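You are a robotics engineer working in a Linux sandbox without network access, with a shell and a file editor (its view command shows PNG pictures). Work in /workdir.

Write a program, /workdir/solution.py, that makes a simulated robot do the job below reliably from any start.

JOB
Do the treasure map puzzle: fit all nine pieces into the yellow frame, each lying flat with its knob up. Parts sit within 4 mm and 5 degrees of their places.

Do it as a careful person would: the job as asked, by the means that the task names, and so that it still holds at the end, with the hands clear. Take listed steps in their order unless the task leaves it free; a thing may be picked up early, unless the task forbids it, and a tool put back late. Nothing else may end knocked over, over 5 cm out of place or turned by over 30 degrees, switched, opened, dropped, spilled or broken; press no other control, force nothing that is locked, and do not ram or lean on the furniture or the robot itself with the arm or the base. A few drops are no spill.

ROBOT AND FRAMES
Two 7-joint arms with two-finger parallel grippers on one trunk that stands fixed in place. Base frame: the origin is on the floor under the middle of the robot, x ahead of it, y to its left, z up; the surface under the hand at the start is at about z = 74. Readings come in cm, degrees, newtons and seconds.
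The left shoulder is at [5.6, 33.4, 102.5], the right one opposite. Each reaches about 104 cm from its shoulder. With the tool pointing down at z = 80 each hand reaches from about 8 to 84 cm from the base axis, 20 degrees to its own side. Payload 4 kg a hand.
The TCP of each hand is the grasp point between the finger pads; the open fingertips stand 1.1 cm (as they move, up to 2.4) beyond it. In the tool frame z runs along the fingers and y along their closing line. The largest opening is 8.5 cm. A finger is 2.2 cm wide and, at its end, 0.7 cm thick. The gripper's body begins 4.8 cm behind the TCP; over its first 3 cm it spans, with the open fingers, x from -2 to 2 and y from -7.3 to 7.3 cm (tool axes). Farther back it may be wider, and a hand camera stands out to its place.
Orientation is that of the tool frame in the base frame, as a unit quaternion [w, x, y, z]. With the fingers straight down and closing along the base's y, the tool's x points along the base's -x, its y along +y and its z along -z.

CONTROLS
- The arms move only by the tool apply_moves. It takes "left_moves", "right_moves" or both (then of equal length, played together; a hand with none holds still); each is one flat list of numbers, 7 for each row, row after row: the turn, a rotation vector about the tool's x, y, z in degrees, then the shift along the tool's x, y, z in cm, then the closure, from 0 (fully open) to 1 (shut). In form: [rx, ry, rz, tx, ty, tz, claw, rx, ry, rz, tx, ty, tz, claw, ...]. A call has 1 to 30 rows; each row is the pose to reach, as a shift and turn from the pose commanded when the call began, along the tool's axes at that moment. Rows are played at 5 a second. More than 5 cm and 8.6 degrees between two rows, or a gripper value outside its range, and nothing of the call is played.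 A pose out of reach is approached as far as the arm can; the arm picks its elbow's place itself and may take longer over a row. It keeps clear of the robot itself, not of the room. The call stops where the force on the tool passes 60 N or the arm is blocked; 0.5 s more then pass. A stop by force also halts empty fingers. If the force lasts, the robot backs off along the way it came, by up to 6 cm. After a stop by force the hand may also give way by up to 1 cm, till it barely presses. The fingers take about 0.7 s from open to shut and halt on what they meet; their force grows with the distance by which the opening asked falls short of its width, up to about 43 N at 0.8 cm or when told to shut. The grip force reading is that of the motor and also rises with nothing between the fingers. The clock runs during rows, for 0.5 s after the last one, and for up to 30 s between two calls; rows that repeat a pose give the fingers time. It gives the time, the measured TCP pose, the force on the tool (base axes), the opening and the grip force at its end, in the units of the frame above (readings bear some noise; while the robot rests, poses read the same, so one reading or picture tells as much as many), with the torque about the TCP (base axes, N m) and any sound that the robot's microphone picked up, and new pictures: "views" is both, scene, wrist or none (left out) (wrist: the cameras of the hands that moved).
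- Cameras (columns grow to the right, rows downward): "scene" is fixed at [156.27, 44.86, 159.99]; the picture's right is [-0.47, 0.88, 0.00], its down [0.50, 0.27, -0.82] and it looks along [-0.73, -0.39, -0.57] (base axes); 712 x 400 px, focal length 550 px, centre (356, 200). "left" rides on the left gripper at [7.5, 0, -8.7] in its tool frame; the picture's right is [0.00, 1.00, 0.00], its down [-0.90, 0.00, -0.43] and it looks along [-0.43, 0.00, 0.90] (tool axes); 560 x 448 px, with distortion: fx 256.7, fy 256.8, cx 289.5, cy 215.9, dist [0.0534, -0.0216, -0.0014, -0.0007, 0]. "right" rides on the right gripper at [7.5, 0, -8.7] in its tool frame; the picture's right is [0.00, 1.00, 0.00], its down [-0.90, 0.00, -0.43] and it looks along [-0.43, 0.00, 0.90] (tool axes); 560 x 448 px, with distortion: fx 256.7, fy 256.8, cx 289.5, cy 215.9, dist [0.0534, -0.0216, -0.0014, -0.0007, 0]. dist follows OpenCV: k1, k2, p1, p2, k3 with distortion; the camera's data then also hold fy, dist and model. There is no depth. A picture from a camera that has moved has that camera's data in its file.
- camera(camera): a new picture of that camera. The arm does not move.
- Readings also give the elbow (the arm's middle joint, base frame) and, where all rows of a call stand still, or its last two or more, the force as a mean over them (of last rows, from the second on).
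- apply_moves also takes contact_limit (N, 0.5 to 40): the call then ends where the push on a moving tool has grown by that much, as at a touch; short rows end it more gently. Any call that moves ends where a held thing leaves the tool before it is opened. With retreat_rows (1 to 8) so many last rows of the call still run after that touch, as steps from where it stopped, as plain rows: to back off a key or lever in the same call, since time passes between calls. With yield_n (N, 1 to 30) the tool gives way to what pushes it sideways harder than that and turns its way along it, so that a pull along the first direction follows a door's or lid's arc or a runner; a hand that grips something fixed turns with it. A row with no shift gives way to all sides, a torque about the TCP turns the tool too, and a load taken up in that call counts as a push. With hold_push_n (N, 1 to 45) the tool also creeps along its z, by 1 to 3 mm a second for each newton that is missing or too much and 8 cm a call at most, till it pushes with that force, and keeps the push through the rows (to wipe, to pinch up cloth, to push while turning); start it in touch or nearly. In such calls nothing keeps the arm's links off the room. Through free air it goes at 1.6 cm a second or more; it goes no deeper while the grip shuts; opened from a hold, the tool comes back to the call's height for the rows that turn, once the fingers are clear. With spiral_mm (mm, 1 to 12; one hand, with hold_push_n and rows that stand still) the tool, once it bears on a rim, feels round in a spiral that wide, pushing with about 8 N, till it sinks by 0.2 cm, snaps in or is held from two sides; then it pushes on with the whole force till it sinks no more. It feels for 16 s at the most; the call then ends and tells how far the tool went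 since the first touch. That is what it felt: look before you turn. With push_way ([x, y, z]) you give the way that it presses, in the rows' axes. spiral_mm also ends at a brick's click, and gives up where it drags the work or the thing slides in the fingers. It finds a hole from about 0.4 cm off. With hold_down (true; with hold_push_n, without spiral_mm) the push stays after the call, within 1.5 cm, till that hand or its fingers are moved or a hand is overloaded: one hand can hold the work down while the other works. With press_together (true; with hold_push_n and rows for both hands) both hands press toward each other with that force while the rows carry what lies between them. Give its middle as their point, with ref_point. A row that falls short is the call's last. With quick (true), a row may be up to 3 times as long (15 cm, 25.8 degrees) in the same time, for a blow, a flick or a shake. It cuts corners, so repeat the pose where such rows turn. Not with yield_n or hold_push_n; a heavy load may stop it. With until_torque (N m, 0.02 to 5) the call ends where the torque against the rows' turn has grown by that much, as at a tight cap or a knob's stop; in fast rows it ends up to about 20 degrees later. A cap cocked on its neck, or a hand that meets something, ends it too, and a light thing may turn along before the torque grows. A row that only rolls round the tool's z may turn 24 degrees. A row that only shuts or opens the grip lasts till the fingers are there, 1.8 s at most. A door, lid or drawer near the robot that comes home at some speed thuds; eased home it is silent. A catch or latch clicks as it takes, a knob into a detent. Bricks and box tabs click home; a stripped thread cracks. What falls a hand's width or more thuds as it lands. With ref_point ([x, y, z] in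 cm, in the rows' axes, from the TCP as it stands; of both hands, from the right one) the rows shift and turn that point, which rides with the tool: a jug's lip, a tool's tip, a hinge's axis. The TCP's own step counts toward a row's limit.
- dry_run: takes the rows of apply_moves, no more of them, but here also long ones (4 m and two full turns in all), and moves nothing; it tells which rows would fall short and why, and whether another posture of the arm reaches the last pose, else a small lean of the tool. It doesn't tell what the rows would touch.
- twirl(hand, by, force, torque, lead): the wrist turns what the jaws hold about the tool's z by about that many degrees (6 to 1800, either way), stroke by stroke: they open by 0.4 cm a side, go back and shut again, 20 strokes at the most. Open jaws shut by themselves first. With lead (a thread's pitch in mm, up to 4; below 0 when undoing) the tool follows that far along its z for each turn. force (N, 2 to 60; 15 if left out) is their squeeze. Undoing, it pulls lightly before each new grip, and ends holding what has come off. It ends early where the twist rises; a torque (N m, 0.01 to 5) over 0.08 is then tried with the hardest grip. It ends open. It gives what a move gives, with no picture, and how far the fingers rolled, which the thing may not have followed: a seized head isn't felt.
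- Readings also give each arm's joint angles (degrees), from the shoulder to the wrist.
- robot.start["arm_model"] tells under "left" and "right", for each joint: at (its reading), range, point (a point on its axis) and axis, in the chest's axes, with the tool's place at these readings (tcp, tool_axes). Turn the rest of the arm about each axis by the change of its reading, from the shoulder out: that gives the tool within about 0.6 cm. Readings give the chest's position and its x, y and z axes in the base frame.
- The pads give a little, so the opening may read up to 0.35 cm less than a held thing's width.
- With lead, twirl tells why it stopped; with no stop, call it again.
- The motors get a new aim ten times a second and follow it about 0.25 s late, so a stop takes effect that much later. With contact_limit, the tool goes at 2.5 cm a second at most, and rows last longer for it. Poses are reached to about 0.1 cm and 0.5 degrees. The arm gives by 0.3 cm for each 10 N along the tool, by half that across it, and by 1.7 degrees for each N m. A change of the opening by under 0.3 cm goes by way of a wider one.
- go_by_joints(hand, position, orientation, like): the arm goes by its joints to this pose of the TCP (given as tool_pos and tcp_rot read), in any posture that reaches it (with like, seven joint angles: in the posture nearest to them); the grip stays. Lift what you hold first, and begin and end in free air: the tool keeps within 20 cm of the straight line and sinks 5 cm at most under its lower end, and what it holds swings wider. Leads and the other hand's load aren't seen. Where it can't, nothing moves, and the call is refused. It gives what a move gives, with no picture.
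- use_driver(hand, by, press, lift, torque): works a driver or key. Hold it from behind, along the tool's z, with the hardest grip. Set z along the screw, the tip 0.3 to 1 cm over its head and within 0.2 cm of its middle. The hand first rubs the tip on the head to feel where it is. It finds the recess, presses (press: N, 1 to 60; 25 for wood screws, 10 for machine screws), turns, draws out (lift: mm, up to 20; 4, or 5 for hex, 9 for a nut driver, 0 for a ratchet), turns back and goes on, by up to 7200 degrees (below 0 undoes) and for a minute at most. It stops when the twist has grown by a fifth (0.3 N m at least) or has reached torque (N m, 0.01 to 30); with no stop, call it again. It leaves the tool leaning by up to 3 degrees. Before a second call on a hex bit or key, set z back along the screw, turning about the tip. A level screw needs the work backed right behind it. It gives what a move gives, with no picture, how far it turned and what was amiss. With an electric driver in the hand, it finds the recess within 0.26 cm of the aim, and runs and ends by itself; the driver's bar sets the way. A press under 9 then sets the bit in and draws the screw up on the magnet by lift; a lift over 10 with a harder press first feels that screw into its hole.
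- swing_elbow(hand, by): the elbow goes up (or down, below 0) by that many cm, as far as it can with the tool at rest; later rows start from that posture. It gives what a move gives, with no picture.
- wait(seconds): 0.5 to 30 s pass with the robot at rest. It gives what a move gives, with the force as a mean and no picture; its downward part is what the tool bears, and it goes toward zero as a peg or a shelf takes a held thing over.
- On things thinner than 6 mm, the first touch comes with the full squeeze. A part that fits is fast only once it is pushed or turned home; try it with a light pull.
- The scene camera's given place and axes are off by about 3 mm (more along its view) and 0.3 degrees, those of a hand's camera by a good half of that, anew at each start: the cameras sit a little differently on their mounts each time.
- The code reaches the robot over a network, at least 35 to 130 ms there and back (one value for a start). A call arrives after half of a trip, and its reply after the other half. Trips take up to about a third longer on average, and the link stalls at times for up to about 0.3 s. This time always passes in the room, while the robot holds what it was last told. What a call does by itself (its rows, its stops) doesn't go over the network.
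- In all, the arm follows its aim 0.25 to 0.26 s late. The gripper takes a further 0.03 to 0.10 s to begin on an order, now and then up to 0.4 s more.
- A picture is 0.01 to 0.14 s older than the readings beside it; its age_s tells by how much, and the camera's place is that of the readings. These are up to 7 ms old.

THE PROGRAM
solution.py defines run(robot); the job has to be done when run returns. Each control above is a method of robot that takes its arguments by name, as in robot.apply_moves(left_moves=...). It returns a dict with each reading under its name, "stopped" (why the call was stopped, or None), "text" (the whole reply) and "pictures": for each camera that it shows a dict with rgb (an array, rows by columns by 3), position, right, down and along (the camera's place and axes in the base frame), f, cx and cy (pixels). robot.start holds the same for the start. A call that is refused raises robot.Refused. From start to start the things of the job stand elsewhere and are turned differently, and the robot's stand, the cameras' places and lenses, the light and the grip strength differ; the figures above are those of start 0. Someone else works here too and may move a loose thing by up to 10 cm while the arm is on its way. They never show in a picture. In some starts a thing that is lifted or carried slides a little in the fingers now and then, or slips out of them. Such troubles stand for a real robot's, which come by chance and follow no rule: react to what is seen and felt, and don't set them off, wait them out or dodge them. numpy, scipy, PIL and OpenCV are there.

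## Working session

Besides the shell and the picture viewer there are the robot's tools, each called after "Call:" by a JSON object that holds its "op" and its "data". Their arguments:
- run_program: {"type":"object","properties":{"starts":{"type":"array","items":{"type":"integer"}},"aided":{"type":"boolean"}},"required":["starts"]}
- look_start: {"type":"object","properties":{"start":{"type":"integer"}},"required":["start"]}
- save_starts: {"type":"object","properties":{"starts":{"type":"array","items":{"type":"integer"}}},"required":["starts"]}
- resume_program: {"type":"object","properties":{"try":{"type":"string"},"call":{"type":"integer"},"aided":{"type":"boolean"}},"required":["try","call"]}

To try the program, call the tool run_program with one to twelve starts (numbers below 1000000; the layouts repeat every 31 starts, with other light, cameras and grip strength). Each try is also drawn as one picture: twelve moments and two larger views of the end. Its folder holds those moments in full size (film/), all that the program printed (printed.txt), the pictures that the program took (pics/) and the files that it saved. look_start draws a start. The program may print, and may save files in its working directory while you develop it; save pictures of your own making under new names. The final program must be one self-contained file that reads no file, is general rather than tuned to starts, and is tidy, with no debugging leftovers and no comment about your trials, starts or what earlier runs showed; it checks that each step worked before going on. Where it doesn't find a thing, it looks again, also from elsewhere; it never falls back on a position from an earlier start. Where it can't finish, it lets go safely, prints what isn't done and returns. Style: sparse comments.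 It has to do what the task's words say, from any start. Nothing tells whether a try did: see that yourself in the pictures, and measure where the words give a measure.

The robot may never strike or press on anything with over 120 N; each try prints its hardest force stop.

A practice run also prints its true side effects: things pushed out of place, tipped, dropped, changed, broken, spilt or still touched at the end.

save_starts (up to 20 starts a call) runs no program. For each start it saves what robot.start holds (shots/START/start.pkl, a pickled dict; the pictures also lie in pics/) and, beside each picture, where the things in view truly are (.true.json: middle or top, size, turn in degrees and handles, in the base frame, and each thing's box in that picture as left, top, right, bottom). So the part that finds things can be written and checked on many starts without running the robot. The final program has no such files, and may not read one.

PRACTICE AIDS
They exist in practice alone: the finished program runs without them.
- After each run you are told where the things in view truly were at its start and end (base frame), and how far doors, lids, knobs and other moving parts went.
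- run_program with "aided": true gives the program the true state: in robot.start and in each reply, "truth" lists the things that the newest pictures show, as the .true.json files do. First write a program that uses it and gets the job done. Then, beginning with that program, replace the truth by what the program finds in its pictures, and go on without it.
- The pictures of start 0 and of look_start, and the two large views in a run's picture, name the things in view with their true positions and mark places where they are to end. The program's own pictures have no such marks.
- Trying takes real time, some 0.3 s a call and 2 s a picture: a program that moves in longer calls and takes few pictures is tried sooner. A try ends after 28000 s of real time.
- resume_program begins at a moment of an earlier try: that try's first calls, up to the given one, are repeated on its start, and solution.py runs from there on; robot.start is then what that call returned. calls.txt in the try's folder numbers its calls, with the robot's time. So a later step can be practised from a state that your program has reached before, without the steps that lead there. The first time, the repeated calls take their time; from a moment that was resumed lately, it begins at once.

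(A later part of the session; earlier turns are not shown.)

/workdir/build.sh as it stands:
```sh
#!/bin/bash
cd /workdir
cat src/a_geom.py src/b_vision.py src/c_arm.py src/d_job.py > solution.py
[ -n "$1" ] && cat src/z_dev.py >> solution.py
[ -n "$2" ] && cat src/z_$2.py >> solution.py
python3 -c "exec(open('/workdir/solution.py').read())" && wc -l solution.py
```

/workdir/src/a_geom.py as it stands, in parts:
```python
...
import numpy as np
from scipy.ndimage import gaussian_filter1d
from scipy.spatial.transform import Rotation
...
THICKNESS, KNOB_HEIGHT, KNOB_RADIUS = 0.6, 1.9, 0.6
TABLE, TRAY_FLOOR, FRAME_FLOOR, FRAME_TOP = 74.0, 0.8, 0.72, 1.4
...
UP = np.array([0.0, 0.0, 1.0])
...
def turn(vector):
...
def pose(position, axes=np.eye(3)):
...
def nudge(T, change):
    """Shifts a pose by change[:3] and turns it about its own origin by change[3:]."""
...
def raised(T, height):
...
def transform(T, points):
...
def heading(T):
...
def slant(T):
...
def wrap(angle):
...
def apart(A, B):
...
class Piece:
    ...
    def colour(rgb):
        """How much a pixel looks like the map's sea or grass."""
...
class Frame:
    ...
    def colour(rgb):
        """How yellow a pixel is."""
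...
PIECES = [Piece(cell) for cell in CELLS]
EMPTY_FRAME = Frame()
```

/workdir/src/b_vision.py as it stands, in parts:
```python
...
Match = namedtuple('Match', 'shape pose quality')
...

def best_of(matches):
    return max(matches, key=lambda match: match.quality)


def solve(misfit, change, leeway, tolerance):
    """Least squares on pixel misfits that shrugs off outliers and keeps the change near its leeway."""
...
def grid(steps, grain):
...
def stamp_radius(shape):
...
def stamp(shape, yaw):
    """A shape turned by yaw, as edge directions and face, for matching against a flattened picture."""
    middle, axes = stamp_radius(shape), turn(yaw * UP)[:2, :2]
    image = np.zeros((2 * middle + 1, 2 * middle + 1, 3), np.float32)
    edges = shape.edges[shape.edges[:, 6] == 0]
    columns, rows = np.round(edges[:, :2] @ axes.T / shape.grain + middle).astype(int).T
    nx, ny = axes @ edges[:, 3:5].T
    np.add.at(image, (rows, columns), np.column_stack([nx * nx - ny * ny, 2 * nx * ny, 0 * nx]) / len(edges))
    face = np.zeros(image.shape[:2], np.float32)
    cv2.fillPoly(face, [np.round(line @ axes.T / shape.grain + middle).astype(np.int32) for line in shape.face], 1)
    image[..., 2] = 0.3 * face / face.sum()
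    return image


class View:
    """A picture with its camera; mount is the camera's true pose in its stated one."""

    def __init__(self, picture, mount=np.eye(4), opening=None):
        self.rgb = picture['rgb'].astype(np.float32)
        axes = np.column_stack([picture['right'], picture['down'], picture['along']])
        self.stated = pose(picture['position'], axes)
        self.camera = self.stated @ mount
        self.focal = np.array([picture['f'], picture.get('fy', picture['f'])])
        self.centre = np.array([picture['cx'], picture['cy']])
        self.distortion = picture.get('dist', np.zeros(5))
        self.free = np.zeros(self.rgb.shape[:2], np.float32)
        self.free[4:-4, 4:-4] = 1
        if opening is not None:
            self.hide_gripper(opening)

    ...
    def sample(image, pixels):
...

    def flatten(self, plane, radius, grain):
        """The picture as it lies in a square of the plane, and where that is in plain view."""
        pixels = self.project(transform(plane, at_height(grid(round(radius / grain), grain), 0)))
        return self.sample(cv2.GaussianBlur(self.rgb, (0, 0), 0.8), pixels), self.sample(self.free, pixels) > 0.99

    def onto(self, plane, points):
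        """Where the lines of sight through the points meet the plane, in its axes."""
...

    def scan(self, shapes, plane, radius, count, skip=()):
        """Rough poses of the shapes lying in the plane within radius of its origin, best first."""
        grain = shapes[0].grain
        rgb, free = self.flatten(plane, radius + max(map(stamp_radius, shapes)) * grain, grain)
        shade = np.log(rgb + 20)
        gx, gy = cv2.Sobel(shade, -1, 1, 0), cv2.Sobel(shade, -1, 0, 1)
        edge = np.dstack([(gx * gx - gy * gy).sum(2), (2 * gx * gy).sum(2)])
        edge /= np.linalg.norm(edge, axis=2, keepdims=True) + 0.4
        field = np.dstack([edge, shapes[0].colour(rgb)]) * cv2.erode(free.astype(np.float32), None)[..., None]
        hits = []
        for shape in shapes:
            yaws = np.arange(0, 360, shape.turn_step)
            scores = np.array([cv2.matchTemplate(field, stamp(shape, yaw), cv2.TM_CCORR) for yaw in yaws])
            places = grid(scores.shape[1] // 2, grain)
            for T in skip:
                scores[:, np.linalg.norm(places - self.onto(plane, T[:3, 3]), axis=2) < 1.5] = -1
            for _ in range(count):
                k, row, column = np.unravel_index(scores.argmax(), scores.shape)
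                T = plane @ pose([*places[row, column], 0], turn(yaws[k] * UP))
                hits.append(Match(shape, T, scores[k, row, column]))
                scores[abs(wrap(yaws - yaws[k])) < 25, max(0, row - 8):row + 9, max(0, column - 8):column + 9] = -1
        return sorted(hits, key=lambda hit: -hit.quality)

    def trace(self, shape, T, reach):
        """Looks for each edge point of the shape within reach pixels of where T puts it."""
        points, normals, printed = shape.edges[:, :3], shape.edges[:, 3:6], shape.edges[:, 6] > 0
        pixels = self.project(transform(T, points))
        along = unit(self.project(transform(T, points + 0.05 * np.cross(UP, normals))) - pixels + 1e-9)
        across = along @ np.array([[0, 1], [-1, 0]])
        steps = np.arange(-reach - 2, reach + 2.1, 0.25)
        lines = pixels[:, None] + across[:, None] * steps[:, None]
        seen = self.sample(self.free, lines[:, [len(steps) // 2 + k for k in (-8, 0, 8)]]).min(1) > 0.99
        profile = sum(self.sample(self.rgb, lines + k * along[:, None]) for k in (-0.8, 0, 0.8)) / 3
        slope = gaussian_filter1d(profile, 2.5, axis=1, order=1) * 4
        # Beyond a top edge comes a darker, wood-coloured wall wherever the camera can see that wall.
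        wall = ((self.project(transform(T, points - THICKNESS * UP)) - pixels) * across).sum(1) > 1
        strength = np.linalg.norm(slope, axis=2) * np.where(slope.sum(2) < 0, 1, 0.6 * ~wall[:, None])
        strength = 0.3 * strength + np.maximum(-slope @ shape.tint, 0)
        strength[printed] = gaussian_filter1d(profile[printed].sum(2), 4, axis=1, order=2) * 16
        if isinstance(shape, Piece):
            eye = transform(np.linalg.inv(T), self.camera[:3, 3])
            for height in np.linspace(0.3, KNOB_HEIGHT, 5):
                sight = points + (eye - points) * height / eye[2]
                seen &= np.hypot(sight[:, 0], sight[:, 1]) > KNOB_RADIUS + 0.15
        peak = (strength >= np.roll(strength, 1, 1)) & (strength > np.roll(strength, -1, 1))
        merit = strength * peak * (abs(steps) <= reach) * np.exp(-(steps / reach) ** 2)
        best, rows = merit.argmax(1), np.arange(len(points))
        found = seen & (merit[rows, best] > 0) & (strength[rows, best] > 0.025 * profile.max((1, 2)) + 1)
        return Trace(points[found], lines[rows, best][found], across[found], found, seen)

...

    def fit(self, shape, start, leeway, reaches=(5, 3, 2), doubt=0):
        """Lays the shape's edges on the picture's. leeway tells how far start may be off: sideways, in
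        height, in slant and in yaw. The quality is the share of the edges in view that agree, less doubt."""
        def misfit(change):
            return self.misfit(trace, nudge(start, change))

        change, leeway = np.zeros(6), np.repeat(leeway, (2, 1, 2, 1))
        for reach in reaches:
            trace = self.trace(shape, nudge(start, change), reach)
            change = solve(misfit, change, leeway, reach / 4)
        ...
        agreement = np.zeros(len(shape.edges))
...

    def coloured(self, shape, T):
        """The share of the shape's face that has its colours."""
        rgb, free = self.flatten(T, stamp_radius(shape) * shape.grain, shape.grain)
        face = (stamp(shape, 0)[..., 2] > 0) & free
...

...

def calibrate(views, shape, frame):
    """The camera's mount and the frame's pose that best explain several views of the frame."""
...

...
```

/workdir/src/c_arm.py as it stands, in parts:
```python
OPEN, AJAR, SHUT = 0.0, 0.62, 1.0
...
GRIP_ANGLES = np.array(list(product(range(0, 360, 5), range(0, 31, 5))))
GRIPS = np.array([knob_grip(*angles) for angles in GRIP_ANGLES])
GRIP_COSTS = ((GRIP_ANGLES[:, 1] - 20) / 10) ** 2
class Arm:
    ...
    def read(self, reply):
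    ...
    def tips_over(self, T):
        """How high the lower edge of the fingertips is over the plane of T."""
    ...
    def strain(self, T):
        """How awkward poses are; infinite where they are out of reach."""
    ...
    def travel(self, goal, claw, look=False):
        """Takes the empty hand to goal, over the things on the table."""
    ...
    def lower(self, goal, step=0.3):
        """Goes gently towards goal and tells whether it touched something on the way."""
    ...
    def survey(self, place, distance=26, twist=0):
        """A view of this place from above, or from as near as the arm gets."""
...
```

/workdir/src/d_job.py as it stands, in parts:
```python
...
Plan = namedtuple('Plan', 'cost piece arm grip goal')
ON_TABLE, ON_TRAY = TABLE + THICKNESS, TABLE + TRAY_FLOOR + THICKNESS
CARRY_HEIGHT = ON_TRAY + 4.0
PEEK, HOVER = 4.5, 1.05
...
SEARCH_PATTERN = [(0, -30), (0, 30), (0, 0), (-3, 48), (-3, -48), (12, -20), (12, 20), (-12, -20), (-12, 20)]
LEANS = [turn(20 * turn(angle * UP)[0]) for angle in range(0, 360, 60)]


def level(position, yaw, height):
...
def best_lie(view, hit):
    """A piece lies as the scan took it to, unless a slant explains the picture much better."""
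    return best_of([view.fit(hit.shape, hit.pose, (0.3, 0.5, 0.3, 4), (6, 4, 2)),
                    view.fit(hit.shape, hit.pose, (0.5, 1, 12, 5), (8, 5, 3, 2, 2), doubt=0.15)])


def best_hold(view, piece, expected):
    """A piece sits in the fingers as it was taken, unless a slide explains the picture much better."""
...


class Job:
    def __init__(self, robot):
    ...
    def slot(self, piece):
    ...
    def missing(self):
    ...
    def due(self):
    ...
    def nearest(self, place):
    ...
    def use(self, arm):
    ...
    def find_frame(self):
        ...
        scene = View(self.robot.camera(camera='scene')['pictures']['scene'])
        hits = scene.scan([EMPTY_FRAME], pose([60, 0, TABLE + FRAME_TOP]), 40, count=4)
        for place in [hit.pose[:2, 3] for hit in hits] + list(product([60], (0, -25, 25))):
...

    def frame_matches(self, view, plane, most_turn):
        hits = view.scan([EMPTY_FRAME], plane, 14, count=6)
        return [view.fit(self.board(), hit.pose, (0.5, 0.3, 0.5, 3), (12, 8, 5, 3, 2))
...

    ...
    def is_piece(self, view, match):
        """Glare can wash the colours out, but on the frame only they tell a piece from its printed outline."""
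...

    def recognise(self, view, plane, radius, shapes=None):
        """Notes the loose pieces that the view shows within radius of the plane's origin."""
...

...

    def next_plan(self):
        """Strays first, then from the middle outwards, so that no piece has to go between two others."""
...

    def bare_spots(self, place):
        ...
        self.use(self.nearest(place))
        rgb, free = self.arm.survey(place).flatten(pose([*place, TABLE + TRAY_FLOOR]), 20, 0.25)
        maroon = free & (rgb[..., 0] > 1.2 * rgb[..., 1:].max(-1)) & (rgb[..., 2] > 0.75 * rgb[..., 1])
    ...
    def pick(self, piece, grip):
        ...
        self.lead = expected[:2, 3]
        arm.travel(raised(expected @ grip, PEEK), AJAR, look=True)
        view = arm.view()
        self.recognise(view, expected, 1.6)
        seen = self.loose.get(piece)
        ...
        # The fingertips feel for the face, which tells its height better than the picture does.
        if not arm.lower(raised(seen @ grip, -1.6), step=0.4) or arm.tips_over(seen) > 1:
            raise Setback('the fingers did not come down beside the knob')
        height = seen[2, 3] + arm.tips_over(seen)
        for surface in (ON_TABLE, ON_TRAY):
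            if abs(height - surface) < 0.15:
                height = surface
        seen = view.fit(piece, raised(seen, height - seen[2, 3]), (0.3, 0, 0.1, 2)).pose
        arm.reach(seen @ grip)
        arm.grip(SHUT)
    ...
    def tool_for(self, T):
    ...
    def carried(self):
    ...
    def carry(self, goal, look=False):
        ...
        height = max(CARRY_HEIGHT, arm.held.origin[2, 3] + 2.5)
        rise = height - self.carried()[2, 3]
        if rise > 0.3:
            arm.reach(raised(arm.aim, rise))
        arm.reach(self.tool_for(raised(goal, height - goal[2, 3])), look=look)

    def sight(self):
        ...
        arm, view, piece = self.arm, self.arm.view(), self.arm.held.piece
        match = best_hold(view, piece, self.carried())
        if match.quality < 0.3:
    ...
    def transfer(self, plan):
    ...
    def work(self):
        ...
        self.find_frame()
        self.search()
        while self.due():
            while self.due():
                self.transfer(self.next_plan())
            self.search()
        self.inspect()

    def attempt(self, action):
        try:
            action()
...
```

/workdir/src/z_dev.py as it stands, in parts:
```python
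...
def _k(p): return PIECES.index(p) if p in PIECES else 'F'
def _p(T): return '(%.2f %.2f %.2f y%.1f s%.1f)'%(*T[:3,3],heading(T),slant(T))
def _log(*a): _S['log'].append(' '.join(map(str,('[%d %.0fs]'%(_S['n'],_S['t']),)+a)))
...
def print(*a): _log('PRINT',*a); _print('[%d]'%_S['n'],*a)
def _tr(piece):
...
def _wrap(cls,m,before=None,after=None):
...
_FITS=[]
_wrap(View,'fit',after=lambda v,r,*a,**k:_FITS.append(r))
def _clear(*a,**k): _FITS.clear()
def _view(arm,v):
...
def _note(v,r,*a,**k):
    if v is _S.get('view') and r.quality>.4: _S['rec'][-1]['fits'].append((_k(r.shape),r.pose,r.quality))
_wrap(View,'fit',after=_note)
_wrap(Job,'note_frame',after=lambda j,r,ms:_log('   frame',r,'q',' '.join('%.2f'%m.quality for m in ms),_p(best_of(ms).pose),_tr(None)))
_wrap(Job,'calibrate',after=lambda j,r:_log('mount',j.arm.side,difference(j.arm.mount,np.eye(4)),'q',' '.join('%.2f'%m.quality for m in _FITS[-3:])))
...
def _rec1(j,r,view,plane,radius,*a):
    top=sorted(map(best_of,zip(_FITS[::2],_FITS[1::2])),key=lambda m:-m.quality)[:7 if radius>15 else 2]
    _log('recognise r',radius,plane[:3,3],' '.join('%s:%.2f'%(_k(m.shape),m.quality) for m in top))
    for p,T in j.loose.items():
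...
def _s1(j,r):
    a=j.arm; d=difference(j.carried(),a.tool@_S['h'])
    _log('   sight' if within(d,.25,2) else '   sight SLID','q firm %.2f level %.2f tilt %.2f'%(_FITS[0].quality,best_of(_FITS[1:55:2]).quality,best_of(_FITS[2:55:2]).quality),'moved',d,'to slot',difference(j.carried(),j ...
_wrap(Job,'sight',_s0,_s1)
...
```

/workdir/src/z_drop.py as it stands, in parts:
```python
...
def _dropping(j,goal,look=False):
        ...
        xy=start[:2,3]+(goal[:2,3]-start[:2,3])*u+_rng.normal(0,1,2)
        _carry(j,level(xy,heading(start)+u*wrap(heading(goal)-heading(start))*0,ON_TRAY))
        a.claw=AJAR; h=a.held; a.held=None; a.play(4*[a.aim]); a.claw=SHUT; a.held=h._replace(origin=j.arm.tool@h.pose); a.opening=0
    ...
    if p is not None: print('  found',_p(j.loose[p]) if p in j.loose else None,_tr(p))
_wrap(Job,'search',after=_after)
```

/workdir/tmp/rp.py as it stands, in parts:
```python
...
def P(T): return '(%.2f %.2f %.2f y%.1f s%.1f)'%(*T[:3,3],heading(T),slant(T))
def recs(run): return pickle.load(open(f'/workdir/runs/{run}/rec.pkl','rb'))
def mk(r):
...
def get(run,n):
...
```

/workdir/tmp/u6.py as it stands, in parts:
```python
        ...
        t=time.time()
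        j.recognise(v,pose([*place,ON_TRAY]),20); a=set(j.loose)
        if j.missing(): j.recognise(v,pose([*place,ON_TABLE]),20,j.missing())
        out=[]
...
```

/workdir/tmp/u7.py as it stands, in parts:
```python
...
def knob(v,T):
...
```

View /workdir/tmp/a.jpg

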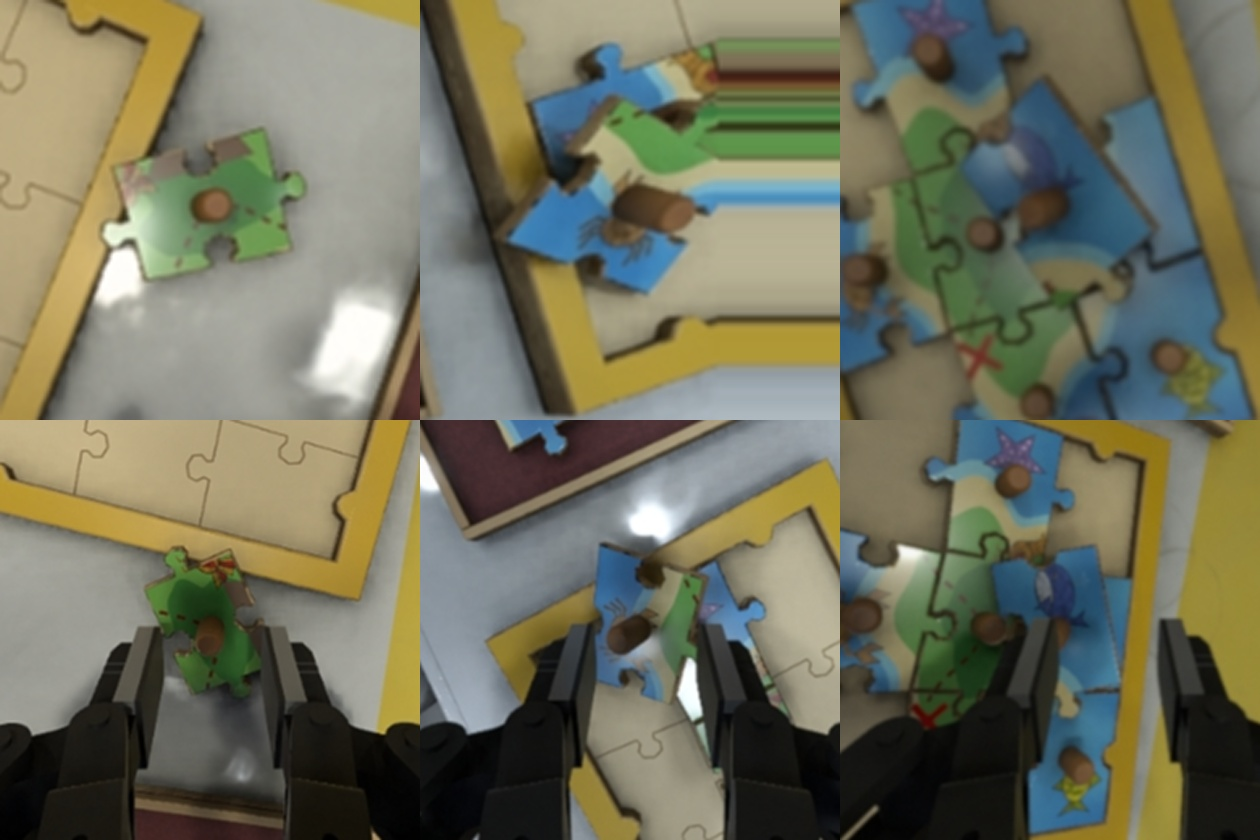

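```bash
cd /workdir && cp -r src tmp/src_v2 && python3 - <<'EOF'
def sub(path, old, new):
    s=open(path).read(); assert s.count(old)==1,(path,old,s.count(old)); open(path,'w').write(s.replace(old,new))
V='src/b_vision.py'; D='src/d_job.py'; G='src/a_geom.py'; A='src/c_arm.py'
s=open(V).read()
a=s.index('    def fit(self'); b=s.index('    def coloured')
s=s[:a]+'''    def agreement(self, shape, trace, T):
        """The share of the edges in view that lie where T puts them, in the worse of the two directions."""
        tolerance = max(0.6, 0.045 * self.focal[0] / abs(self.camera[2, 3] - T[2, 3]))
        agrees = np.zeros(len(shape.edges))
        agrees[trace.found] = np.exp(-0.5 * (self.misfit(trace, T) / tolerance) ** 2)
        return min(agrees @ facing / max(trace.seen @ facing, 15) for facing in shape.edges[:, 3:5].T ** 2)

'''+s[b:]
s=s.replace('''def calibrate(views''','''def fit(views, shape, start, leeway, reaches=(5, 3, 2), doubt=0):
    """Lays the shape's edges on those in the views. leeway tells how far start may be off:
    sideways, in height, in slant and in yaw. doubt is taken off the quality."""
    def misfit(change):
        T = nudge(start, change)
        return np.concatenate([view.misfit(trace, T) for view, trace in zip(views, traces)])

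    change, T = np.zeros(6), start
    for reach in reaches:
        traces = [view.trace(shape, T, reach) for view in views]
        change = solve(misfit, change, np.repeat(leeway, (2, 1, 2, 1)), reach / 4)
        T = nudge(start, change)
    return Match(shape, T, np.mean([view.agreement(shape, trace, T) for view, trace in zip(views, traces)]) - doubt)


def calibrate(views''')
open(V,'w').write(s)
sub(V,"        self.rgb = picture['rgb'].astype(np.float32)\n","        self.rgb = picture['rgb'].astype(np.float32)\n        self.smooth = cv2.GaussianBlur(self.rgb, (0, 0), 0.8)\n")
sub(V,"self.sample(cv2.GaussianBlur(self.rgb, (0, 0), 0.8), pixels)","self.sample(self.smooth, pixels)")
sub(V,'''def best_of(matches):
    return max(matches, key=lambda match: match.quality)
''','''def ranked(matches):
    return sorted(matches, key=lambda match: -match.quality)


def best_of(matches):
    return ranked(matches)[0]
''')
sub(V,"        return sorted(hits, key=lambda hit: -hit.quality)","        return ranked(hits)")
sub(V,'''            eye = transform(np.linalg.inv(T), self.camera[:3, 3])
            for height in np.linspace(0.3, KNOB_HEIGHT, 5):
                sight = points + (eye - points) * height / eye[2]
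                seen &= np.hypot(sight[:, 0], sight[:, 1]) > KNOB_RADIUS + 0.15
''','''            for height in np.linspace(0.3, KNOB_HEIGHT, 5):
                sight = self.onto(T @ pose(height * UP), transform(T, points))
                seen &= np.linalg.norm(sight, axis=1) > KNOB_RADIUS + 0.15
''')
s=open(D).read().replace('view.fit(','fit([view], '); open(D,'w').write(s)
sub(D,'''LEANS = [turn(20 * turn(angle * UP)[0]) for angle in range(0, 360, 60)]
''','''# The ways in which a piece can lie: flat, or with one side propped up.
LIES = [pose(2.7 * np.sin(np.radians(lean)) * UP, turn(lean * turn(angle * UP)[0]))
        for lean, step in ((0, 360), (12, 60), (22, 45), (31, 36)) for angle in range(0, 360, step)]
''')
s=open(D).read(); a=s.index('def best_hold'); b=s.index('class Job')
s=s[:a]+'''def best_hold(view, piece, expected, closing_line):
    """A piece sits in the fingers as it was taken, unless a slide explains the picture much better."""
    matches = [fit([view], piece, expected, (0.2, 0.06, 0.7, 2))]
    for yaw, drop, pitch in product(range(-32, 33, 8), (0, 0.4, 0.8), (0, -10, 10)):
        start = nudge(expected, np.r_[-drop * UP, yaw * UP + pitch * closing_line])
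        lean, doubt = (6, 0.22) if pitch else (0.7, 0.1)
        matches.append(fit([view], piece, start, (0.6, 0.15, lean, 5), (12, 8, 5, 3, 2), doubt))
    return best_of(matches)


'''+s[b:]
a=s.index('    def recognise'); b=s.index('    def next_plan')
s=s[:a]+'''    def recognise(self, view, planes, radius, shapes=None):
        """Notes the loose pieces that the view shows within radius of the planes' origins."""
        shapes = shapes or [piece for piece in PIECES if piece not in self.seated]
        taken = {piece: self.loose[piece] for piece in self.loose if piece not in shapes}
        taken.update({piece: self.slot(piece) for piece in self.seated})
        hits = ranked(hit for plane in planes for hit in view.scan(shapes, plane, radius, 3, taken.values()))
        for match in ranked(best_lie(view, hit) for hit in hits[:60] if hit.quality > 0.35):
            piece, T = match.shape, match.pose
            vacant = piece not in taken and all(apart(T, other) > 1.5 for other in taken.values())
            if vacant and self.is_piece(view, match):
                self.loose = {other: place for other, place in self.loose.items() if apart(T, place) > 1.5}
                self.loose[piece] = taken[piece] = T

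    def look_round(self, place, twist, for_strays):
        if not self.missing():
            return
        self.use(self.nearest(place))
        view = self.arm.survey(place, twist=twist)
        self.recognise(view, [pose([*place, ON_TRAY])], 20)
        if self.missing():
            self.recognise(view, [pose([*place, z]) for z in (ON_TABLE, ON_FRAME)], 20, self.missing())
        strays = [piece for piece in self.missing() if self.tries[piece]]
        if strays and for_strays:
            spots = [spot for spot in grid(3, 4).reshape(-1, 2) if np.linalg.norm(spot) < 13]
            planes = [pose([*place + spot, ON_TRAY + 0.3]) @ lie for spot in spots for lie in LIES[7:]]
            self.recognise(view, planes, 2.2, strays)

    def search(self):
        """Looks for the pieces whose place is not known, first round the place where one was lost."""
        for twist in (0, 60, -60) if self.lead is not None else ():
            self.look_round(self.lead, twist, True)
        for twist, offset in product((0, 50), SEARCH_PATTERN):
            self.look_round(self.frame[:2, 3] + offset, twist, twist > 0)
        self.lead = None

    def examine(self, piece):
        """Views from three sides tell how high and how slanted a piece lies, which one view does not."""
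        place = self.loose[piece][:2, 3]
        self.use(self.nearest(place))
        views = [self.arm.survey(place + offset, 20) for offset in ((-4, 0), (3, 6), (3, -6))]
        planes = [pose([*place, z]) @ lie for z in (ON_TABLE, ON_TRAY, ON_FRAME) for lie in LIES]
        hits = ranked(view.scan([piece], plane, 2.2, 1)[0] for view in views for plane in planes)
        _, T, quality = best_of(fit(views, piece, hit.pose, (1, 1, 8, 5), (12, 8, 5, 3, 2, 2)) for hit in hits[:40])
        if quality > 0.4:
            self.loose[piece] = T if slant(T) > 3 else level(T[:2, 3], heading(T), T[2, 3])

    def best_plan(self, piece, start, goal):
        """The easiest way from start to goal in one grip; a new try prefers another side of the knob."""
        tries, takes, plans = self.tries[piece], start @ GRIPS, []
        novelty = 2 * min(tries, 1) * (1 + np.cos(np.radians(GRIP_ANGLES[:, 0] + 140 * tries)))
        lopsided = (takes[:, 2, 1] / 0.25) ** 2 + (np.maximum(takes[:, 2, 2] + 0.86, 0) / 0.05) ** 2
        for arm in self.arms:
            costs = GRIP_COSTS + novelty + lopsided + arm.strain(takes) + arm.strain(goal @ GRIPS)
            plans.append(Plan(costs.min() + 2 * (arm is not self.arm), piece, arm, GRIPS[costs.argmin()], goal))
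        return min(plans, key=lambda plan: plan.cost)

'''+s[b:]
open(D,'w').write(s)
sub(D,"ON_TABLE, ON_TRAY = TABLE + THICKNESS, TABLE + TRAY_FLOOR + THICKNESS","ON_TABLE, ON_TRAY, ON_FRAME = (TABLE + floor + THICKNESS for floor in (0, TRAY_FLOOR, FRAME_TOP))")
sub(D,"arm.travel(raised(expected @ grip, PEEK), AJAR, look=True)","arm.travel(expected @ raised(grip, PEEK), AJAR, look=True)")
sub(D,"self.recognise(view, expected, 1.6)","self.recognise(view, [expected], 1.6)")
sub(D,"arm.lower(raised(seen @ grip, -1.6), step=0.4)","arm.lower(seen @ raised(grip, -1.6), step=0.4)")
sub(D,'''        height = seen[2, 3] + arm.tips_over(seen)
        for surface in (ON_TABLE, ON_TRAY):
            if abs(height - surface) < 0.15:
                height = surface
        seen = fit([view], piece, raised(seen, height - seen[2, 3]), (0.3, 0, 0.1, 2)).pose
''','''        seen = fit([view], piece, seen @ pose(arm.tips_over(seen) * UP), (0.3, 0, 0.1, 2)).pose
''')
sub(D,'''        rise = height - self.carried()[2, 3]
        if rise > 0.3:
            arm.reach(raised(arm.aim, rise))
''','''        T = self.carried()
        if T[2, 3] < height - 0.3:
            arm.reach(raised(arm.aim, height - T[2, 3]), self.tool_for(level(T[:2, 3], heading(T), height)))
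''')
sub(D,"best_hold(view, piece, self.carried())","best_hold(view, piece, self.carried(), arm.tool[:3, 1])")
sub(D,'''        self.search()
        while self.due():
            while self.due():
                self.transfer(self.next_plan())
            self.search()
''','''        self.search()
        while self.due():
            for piece in self.due():
                if self.tries[piece]:
                    self.examine(piece)
            while self.due():
                self.transfer(self.next_plan())
            self.search()
''')
Z='src/z_dev.py'
sub(Z,"_wrap(View,'fit',after=lambda v,r,*a,**k:_FITS.append(r))\n",'''_fit=fit
def fit(views,*a,**k):
    r=_fit(views,*a,**k); _FITS.append(r); _note(views[-1],r); return r
''')
sub(Z,"_wrap(View,'fit',after=_note)\n","_wrap(Job,'examine',_clear,lambda j,r,p:_log('EXAMINE',_k(p),' '.join('%.2f'%m.quality for m in ranked(_FITS)[:40:4]),_p(j.loose[p]),_tr(p)))\n")
sub(Z,"'recognise r',radius,plane[:3,3]","'recognise r',radius,len(plane),plane[0][:3,3]")
sub(Z,"best_of(_FITS[1:55:2]).quality,best_of(_FITS[2:55:2]).quality","best_of(_FITS[1:82:3]).quality,best_of(_FITS[2:82:3]+_FITS[3:82:3]).quality")
sub('src/z_drop.py',"heading(start)+u*wrap(heading(goal)-heading(start))*0,","heading(goal) if u>.6 else heading(start),")
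sub('src/z_drop.py',"_wrap(Job,'search',after=_after)","_wrap(Job,'search',after=_after)\n_wrap(Job,'examine',after=lambda j,r,p:print('  examined',_p(j.loose[p])))")
EOF
./build.sh dev drop
cd tmp && cat > u11.py <<'EOF'
from rp import *
import re
class R: 
    start=pickle.load(open('/workdir/shots/0/start.pkl','rb'))
for run in sys.argv[1:]:
    rs=recs(run)
    for n,k,x,y in re.findall(r'\[(\d+)\] DROP (\d) at \[ *(\S+) +(\S+?) *\]',open(f'/workdir/runs/{run}/printed.txt').read()):
        n,k=int(n),int(k); lead=np.array([float(x),float(y)])
        vs=[r for r in rs if r['n']>n and r['by'] in('search','look_round')][:3]; tr=vs[0]['truth'][k]
        if tr[1]<15: continue
        for r in vs:
            if r['n']>n+12: break
            v=mk(r); j=Job(R); j.frame=r['frame']; j.seated={PIECES[i] for i in r['seated']}; j.loose={PIECES[i]:T for i,T in r['loose'].items() if i!=k}
            place=lead+(3,-5); t=time.time()
            spots = [spot for spot in grid(3, 4).reshape(-1, 2) if np.linalg.norm(spot) < 13]
            planes = [pose([*place + spot, ON_TRAY + 0.3]) @ lie for spot in spots for lie in LIES[7:]]
            log=[]; f=j.is_piece; j.is_piece=lambda v,m:(log.append(round(float(m.quality),2)),f(v,m))[1]
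            j.recognise(v,planes,2.2,[PIECES[k]]); T=j.loose.get(PIECES[k])
            print(run,r['n'],k,'%.0fs'%(time.time()-t),log[:2],P(T) if T is not None else None,'TRUE',P(tr[0]),tr[1],flush=True)
EOF
timeout 550 python3 u11.py 011_start6 011_start15 011_start5 011_start8
```

```text
1065 solution.py
011_start6 70 1 41s [0.72] (58.63 -2.03 76.78 y-125.1 s30.0) TRUE (58.22 -2.04 76.97 y-119.0 s0.0) 28
011_start6 71 1 41s [0.4, 0.38] None TRUE (58.22 -2.04 76.97 y-119.0 s0.0) 28
011_start6 72 1 42s [0.34, 0.3] None TRUE (58.22 -2.04 76.97 y-119.0 s0.0) 28
011_start6 204 8 47s [0.84] (64.46 -12.20 77.01 y-149.2 s22.0) TRUE (64.16 -12.30 77.17 y-150.0 s0.0) 20
011_start15 69 3 46s [0.64] (60.97 -18.40 76.45 y-84.1 s26.1) TRUE (60.89 -18.62 76.57 y-84.0 s0.0) 27
011_start15 139 8 44s [0.72] (63.71 -12.19 76.86 y-160.6 s22.0) TRUE (63.69 -12.10 76.47 y-164.0 s0.0) 20
011_start15 143 8 45s [0.59] (63.76 -12.23 76.32 y-160.3 s20.3) TRUE (63.69 -12.10 76.47 y-164.0 s0.0) 20
011_start15 165 6 44s [0.77] (64.33 -14.93 77.07 y-64.2 s31.0) TRUE (64.07 -15.13 76.97 y-66.0 s0.0) 30
011_start15 166 6 45s [0.8] (64.31 -14.95 77.16 y-64.2 s31.0) TRUE (64.07 -15.13 76.97 y-66.0 s0.0) 30
011_start15 167 6 45s [0.49, 0.47] None TRUE (64.07 -15.13 76.97 y-66.0 s0.0) 30
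011_start15 222 0 44s [0.48, 0.4] None TRUE (56.97 -28.75 75.47 y-11.0 s0.0) 18
011_start15 226 0 45s [0.39, 0.38] None TRUE (56.97 -28.75 75.47 y-11.0 s0.0) 18
```

```bash
cd /workdir && python3 - <<'EOF'
def sub(path, old, new):
    s=open(path).read(); assert s.count(old)==1,(path,old,s.count(old)); open(path,'w').write(s.replace(old,new))
V='src/b_vision.py'; D='src/d_job.py'; G='src/a_geom.py'
sub(G,"from scipy.ndimage","from scipy.fft import irfft2, next_fast_len, rfft2\nfrom scipy.ndimage")
sub(V,'''    return image


class View''','''    return image


@lru_cache(maxsize=72)
def spectrum(shape, yaw, size):
    return rfft2(stamp(shape, yaw).transpose(2, 0, 1), (size, size)).conj()


class View''')
s=open(V).read(); a=s.index('    def scan'); b=s.index('    def trace')
s=s[:a]+'''    def scan(self, shape, plane, radius, count, skip=()):
        """Rough poses of a shape lying in the plane within radius of its origin, best first."""
        steps = round(radius / shape.grain)
        rgb, free = self.flatten(plane, steps + stamp_radius(shape), shape.grain)
        shade = np.log(rgb + 20)
        gx, gy = cv2.Sobel(shade, -1, 1, 0), cv2.Sobel(shade, -1, 0, 1)
        edge = np.array([(gx * gx - gy * gy).sum(2), (2 * gx * gy).sum(2)])
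        field = np.array([*edge / (np.hypot(*edge) + 0.4), shape.colour(rgb)]) * cv2.erode(free.astype(np.uint8), None)
        size, span = next_fast_len(len(rgb), True), 2 * steps + 1
        waves, yaws = rfft2(field, (size, size)), np.arange(0, 360, shape.turn_step)
        scores = np.array([irfft2((waves * spectrum(shape, yaw, size)).sum(0), (size, size))[:span, :span] for yaw in yaws])
        places, hits = grid(steps, shape.grain), []
        for T in skip:
            scores[:, np.linalg.norm(places - self.onto(plane, T[:3, 3]), axis=2) < 1.5] = -1
        for _ in range(count):
            k, row, column = np.unravel_index(scores.argmax(), scores.shape)
            hits.append(Match(shape, plane @ pose([*places[row, column], 0], turn(yaws[k] * UP)), scores[k, row, column]))
            scores[abs(wrap(yaws - yaws[k])) < 25, max(0, row - 8):row + 9, max(0, column - 8):column + 9] = -1
        return hits

'''+s[b:]
open(V,'w').write(s)
sub(V,'''    def flatten(self, plane, radius, grain):''','''    def flatten(self, plane, steps, grain):''')
sub(V,"grid(round(radius / grain), grain), 0)","grid(steps, grain), 0)")
sub(V,"self.flatten(T, stamp_radius(shape) * shape.grain, shape.grain)","self.flatten(T, stamp_radius(shape), shape.grain)")
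sub(D,"TABLE + TRAY_FLOOR]), 20, 0.25)","TABLE + TRAY_FLOOR]), 80, 0.25)")
sub(D,"scene.scan([EMPTY_FRAME],","scene.scan(EMPTY_FRAME,")
sub(D,"view.scan([EMPTY_FRAME],","view.scan(EMPTY_FRAME,")
sub(D,"view.scan([piece], plane","view.scan(piece, plane")
sub(D,"        hits = ranked(hit for plane in planes for hit in view.scan(shapes, plane, radius, 3, taken.values()))","        hits = ranked(hit for shape, plane in product(shapes, planes)\n                      for hit in view.scan(shape, plane, radius, 3, taken.values()))")
EOF
./build.sh dev drop; cd tmp; timeout 550 python3 u11.py 011_start6 011_start15; python3 u6.py 010_start4 010_start1 2>&1 | tail -3; sed -i 's/j.recognise(v,pose(\[\*place,ON_TRAY\]),20)/j.recognise(v,[pose([*place,ON_TRAY])],20)/; s/j.recognise(v,pose(\[\*place,ON_TABLE\]),20,/j.recognise(v,[pose([*place,z]) for z in (ON_TABLE,ON_FRAME)],20,/; s/r\[.by.\]!=.search./r["by"] not in ("search","look_round")/' u6.py; python3 u6.py 010_start4 010_start1 009_start1 | head -12
```

```text
1069 solution.py
011_start6 70 1 3s [0.72] (58.63 -2.03 76.78 y-125.1 s30.0) TRUE (58.22 -2.04 76.97 y-119.0 s0.0) 28
011_start6 71 1 3s [0.4, 0.38] None TRUE (58.22 -2.04 76.97 y-119.0 s0.0) 28
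011_start6 72 1 3s [0.34, 0.3] None TRUE (58.22 -2.04 76.97 y-119.0 s0.0) 28
011_start6 204 8 3s [0.84] (64.46 -12.20 77.01 y-149.2 s22.0) TRUE (64.16 -12.30 77.17 y-150.0 s0.0) 20
011_start15 69 3 3s [0.64] (60.97 -18.40 76.45 y-84.1 s26.1) TRUE (60.89 -18.62 76.57 y-84.0 s0.0) 27
011_start15 139 8 3s [0.72] (63.71 -12.19 76.86 y-160.6 s22.0) TRUE (63.69 -12.10 76.47 y-164.0 s0.0) 20
011_start15 143 8 3s [0.59] (63.76 -12.23 76.32 y-160.3 s20.3) TRUE (63.69 -12.10 76.47 y-164.0 s0.0) 20
011_start15 165 6 3s [0.77] (64.33 -14.93 77.07 y-64.2 s31.0) TRUE (64.07 -15.13 76.97 y-66.0 s0.0) 30
011_start15 166 6 3s [0.8] (64.31 -14.95 77.16 y-64.2 s31.0) TRUE (64.07 -15.13 76.97 y-66.0 s0.0) 30
011_start15 167 6 3s [0.49, 0.47] None TRUE (64.07 -15.13 76.97 y-66.0 s0.0) 30
011_start15 222 0 3s [0.48, 0.4] None TRUE (56.97 -28.75 75.47 y-11.0 s0.0) 18
011_start15 226 0 3s [0.39, 0.38] None TRUE (56.97 -28.75 75.47 y-11.0 s0.0) 18
  File "<string>", line 292, in flatten
  File "<string>", line 72, in transform
IndexError: too many indices for array: array is 1-dimensional, but 2 were indexed
010_start4 12 2.0s ['6', '3', '0', '4']
010_start4 18 1.7s ['2', '5', '7', '8', '1']
010_start4 46 1.4s ['5', '8', '7', '2*']
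010_start1 9 2.0s ['6', '3', '4', '0*']
010_start1 15 1.6s ['8', '7', '5', '2', '1']
010_start1 37 1.8s ['6', '3']
009_start1 9 2.0s ['6', '3', '4', '0*']
009_start1 15 1.6s ['8', '7', '5', '2', '1']
009_start1 16 2.2s ['1', '0']
009_start1 83 1.0s ['6', '0*']
009_start1 84 0.8s ['6', '0']
009_start1 88 1.0s ['6', '0*']
```

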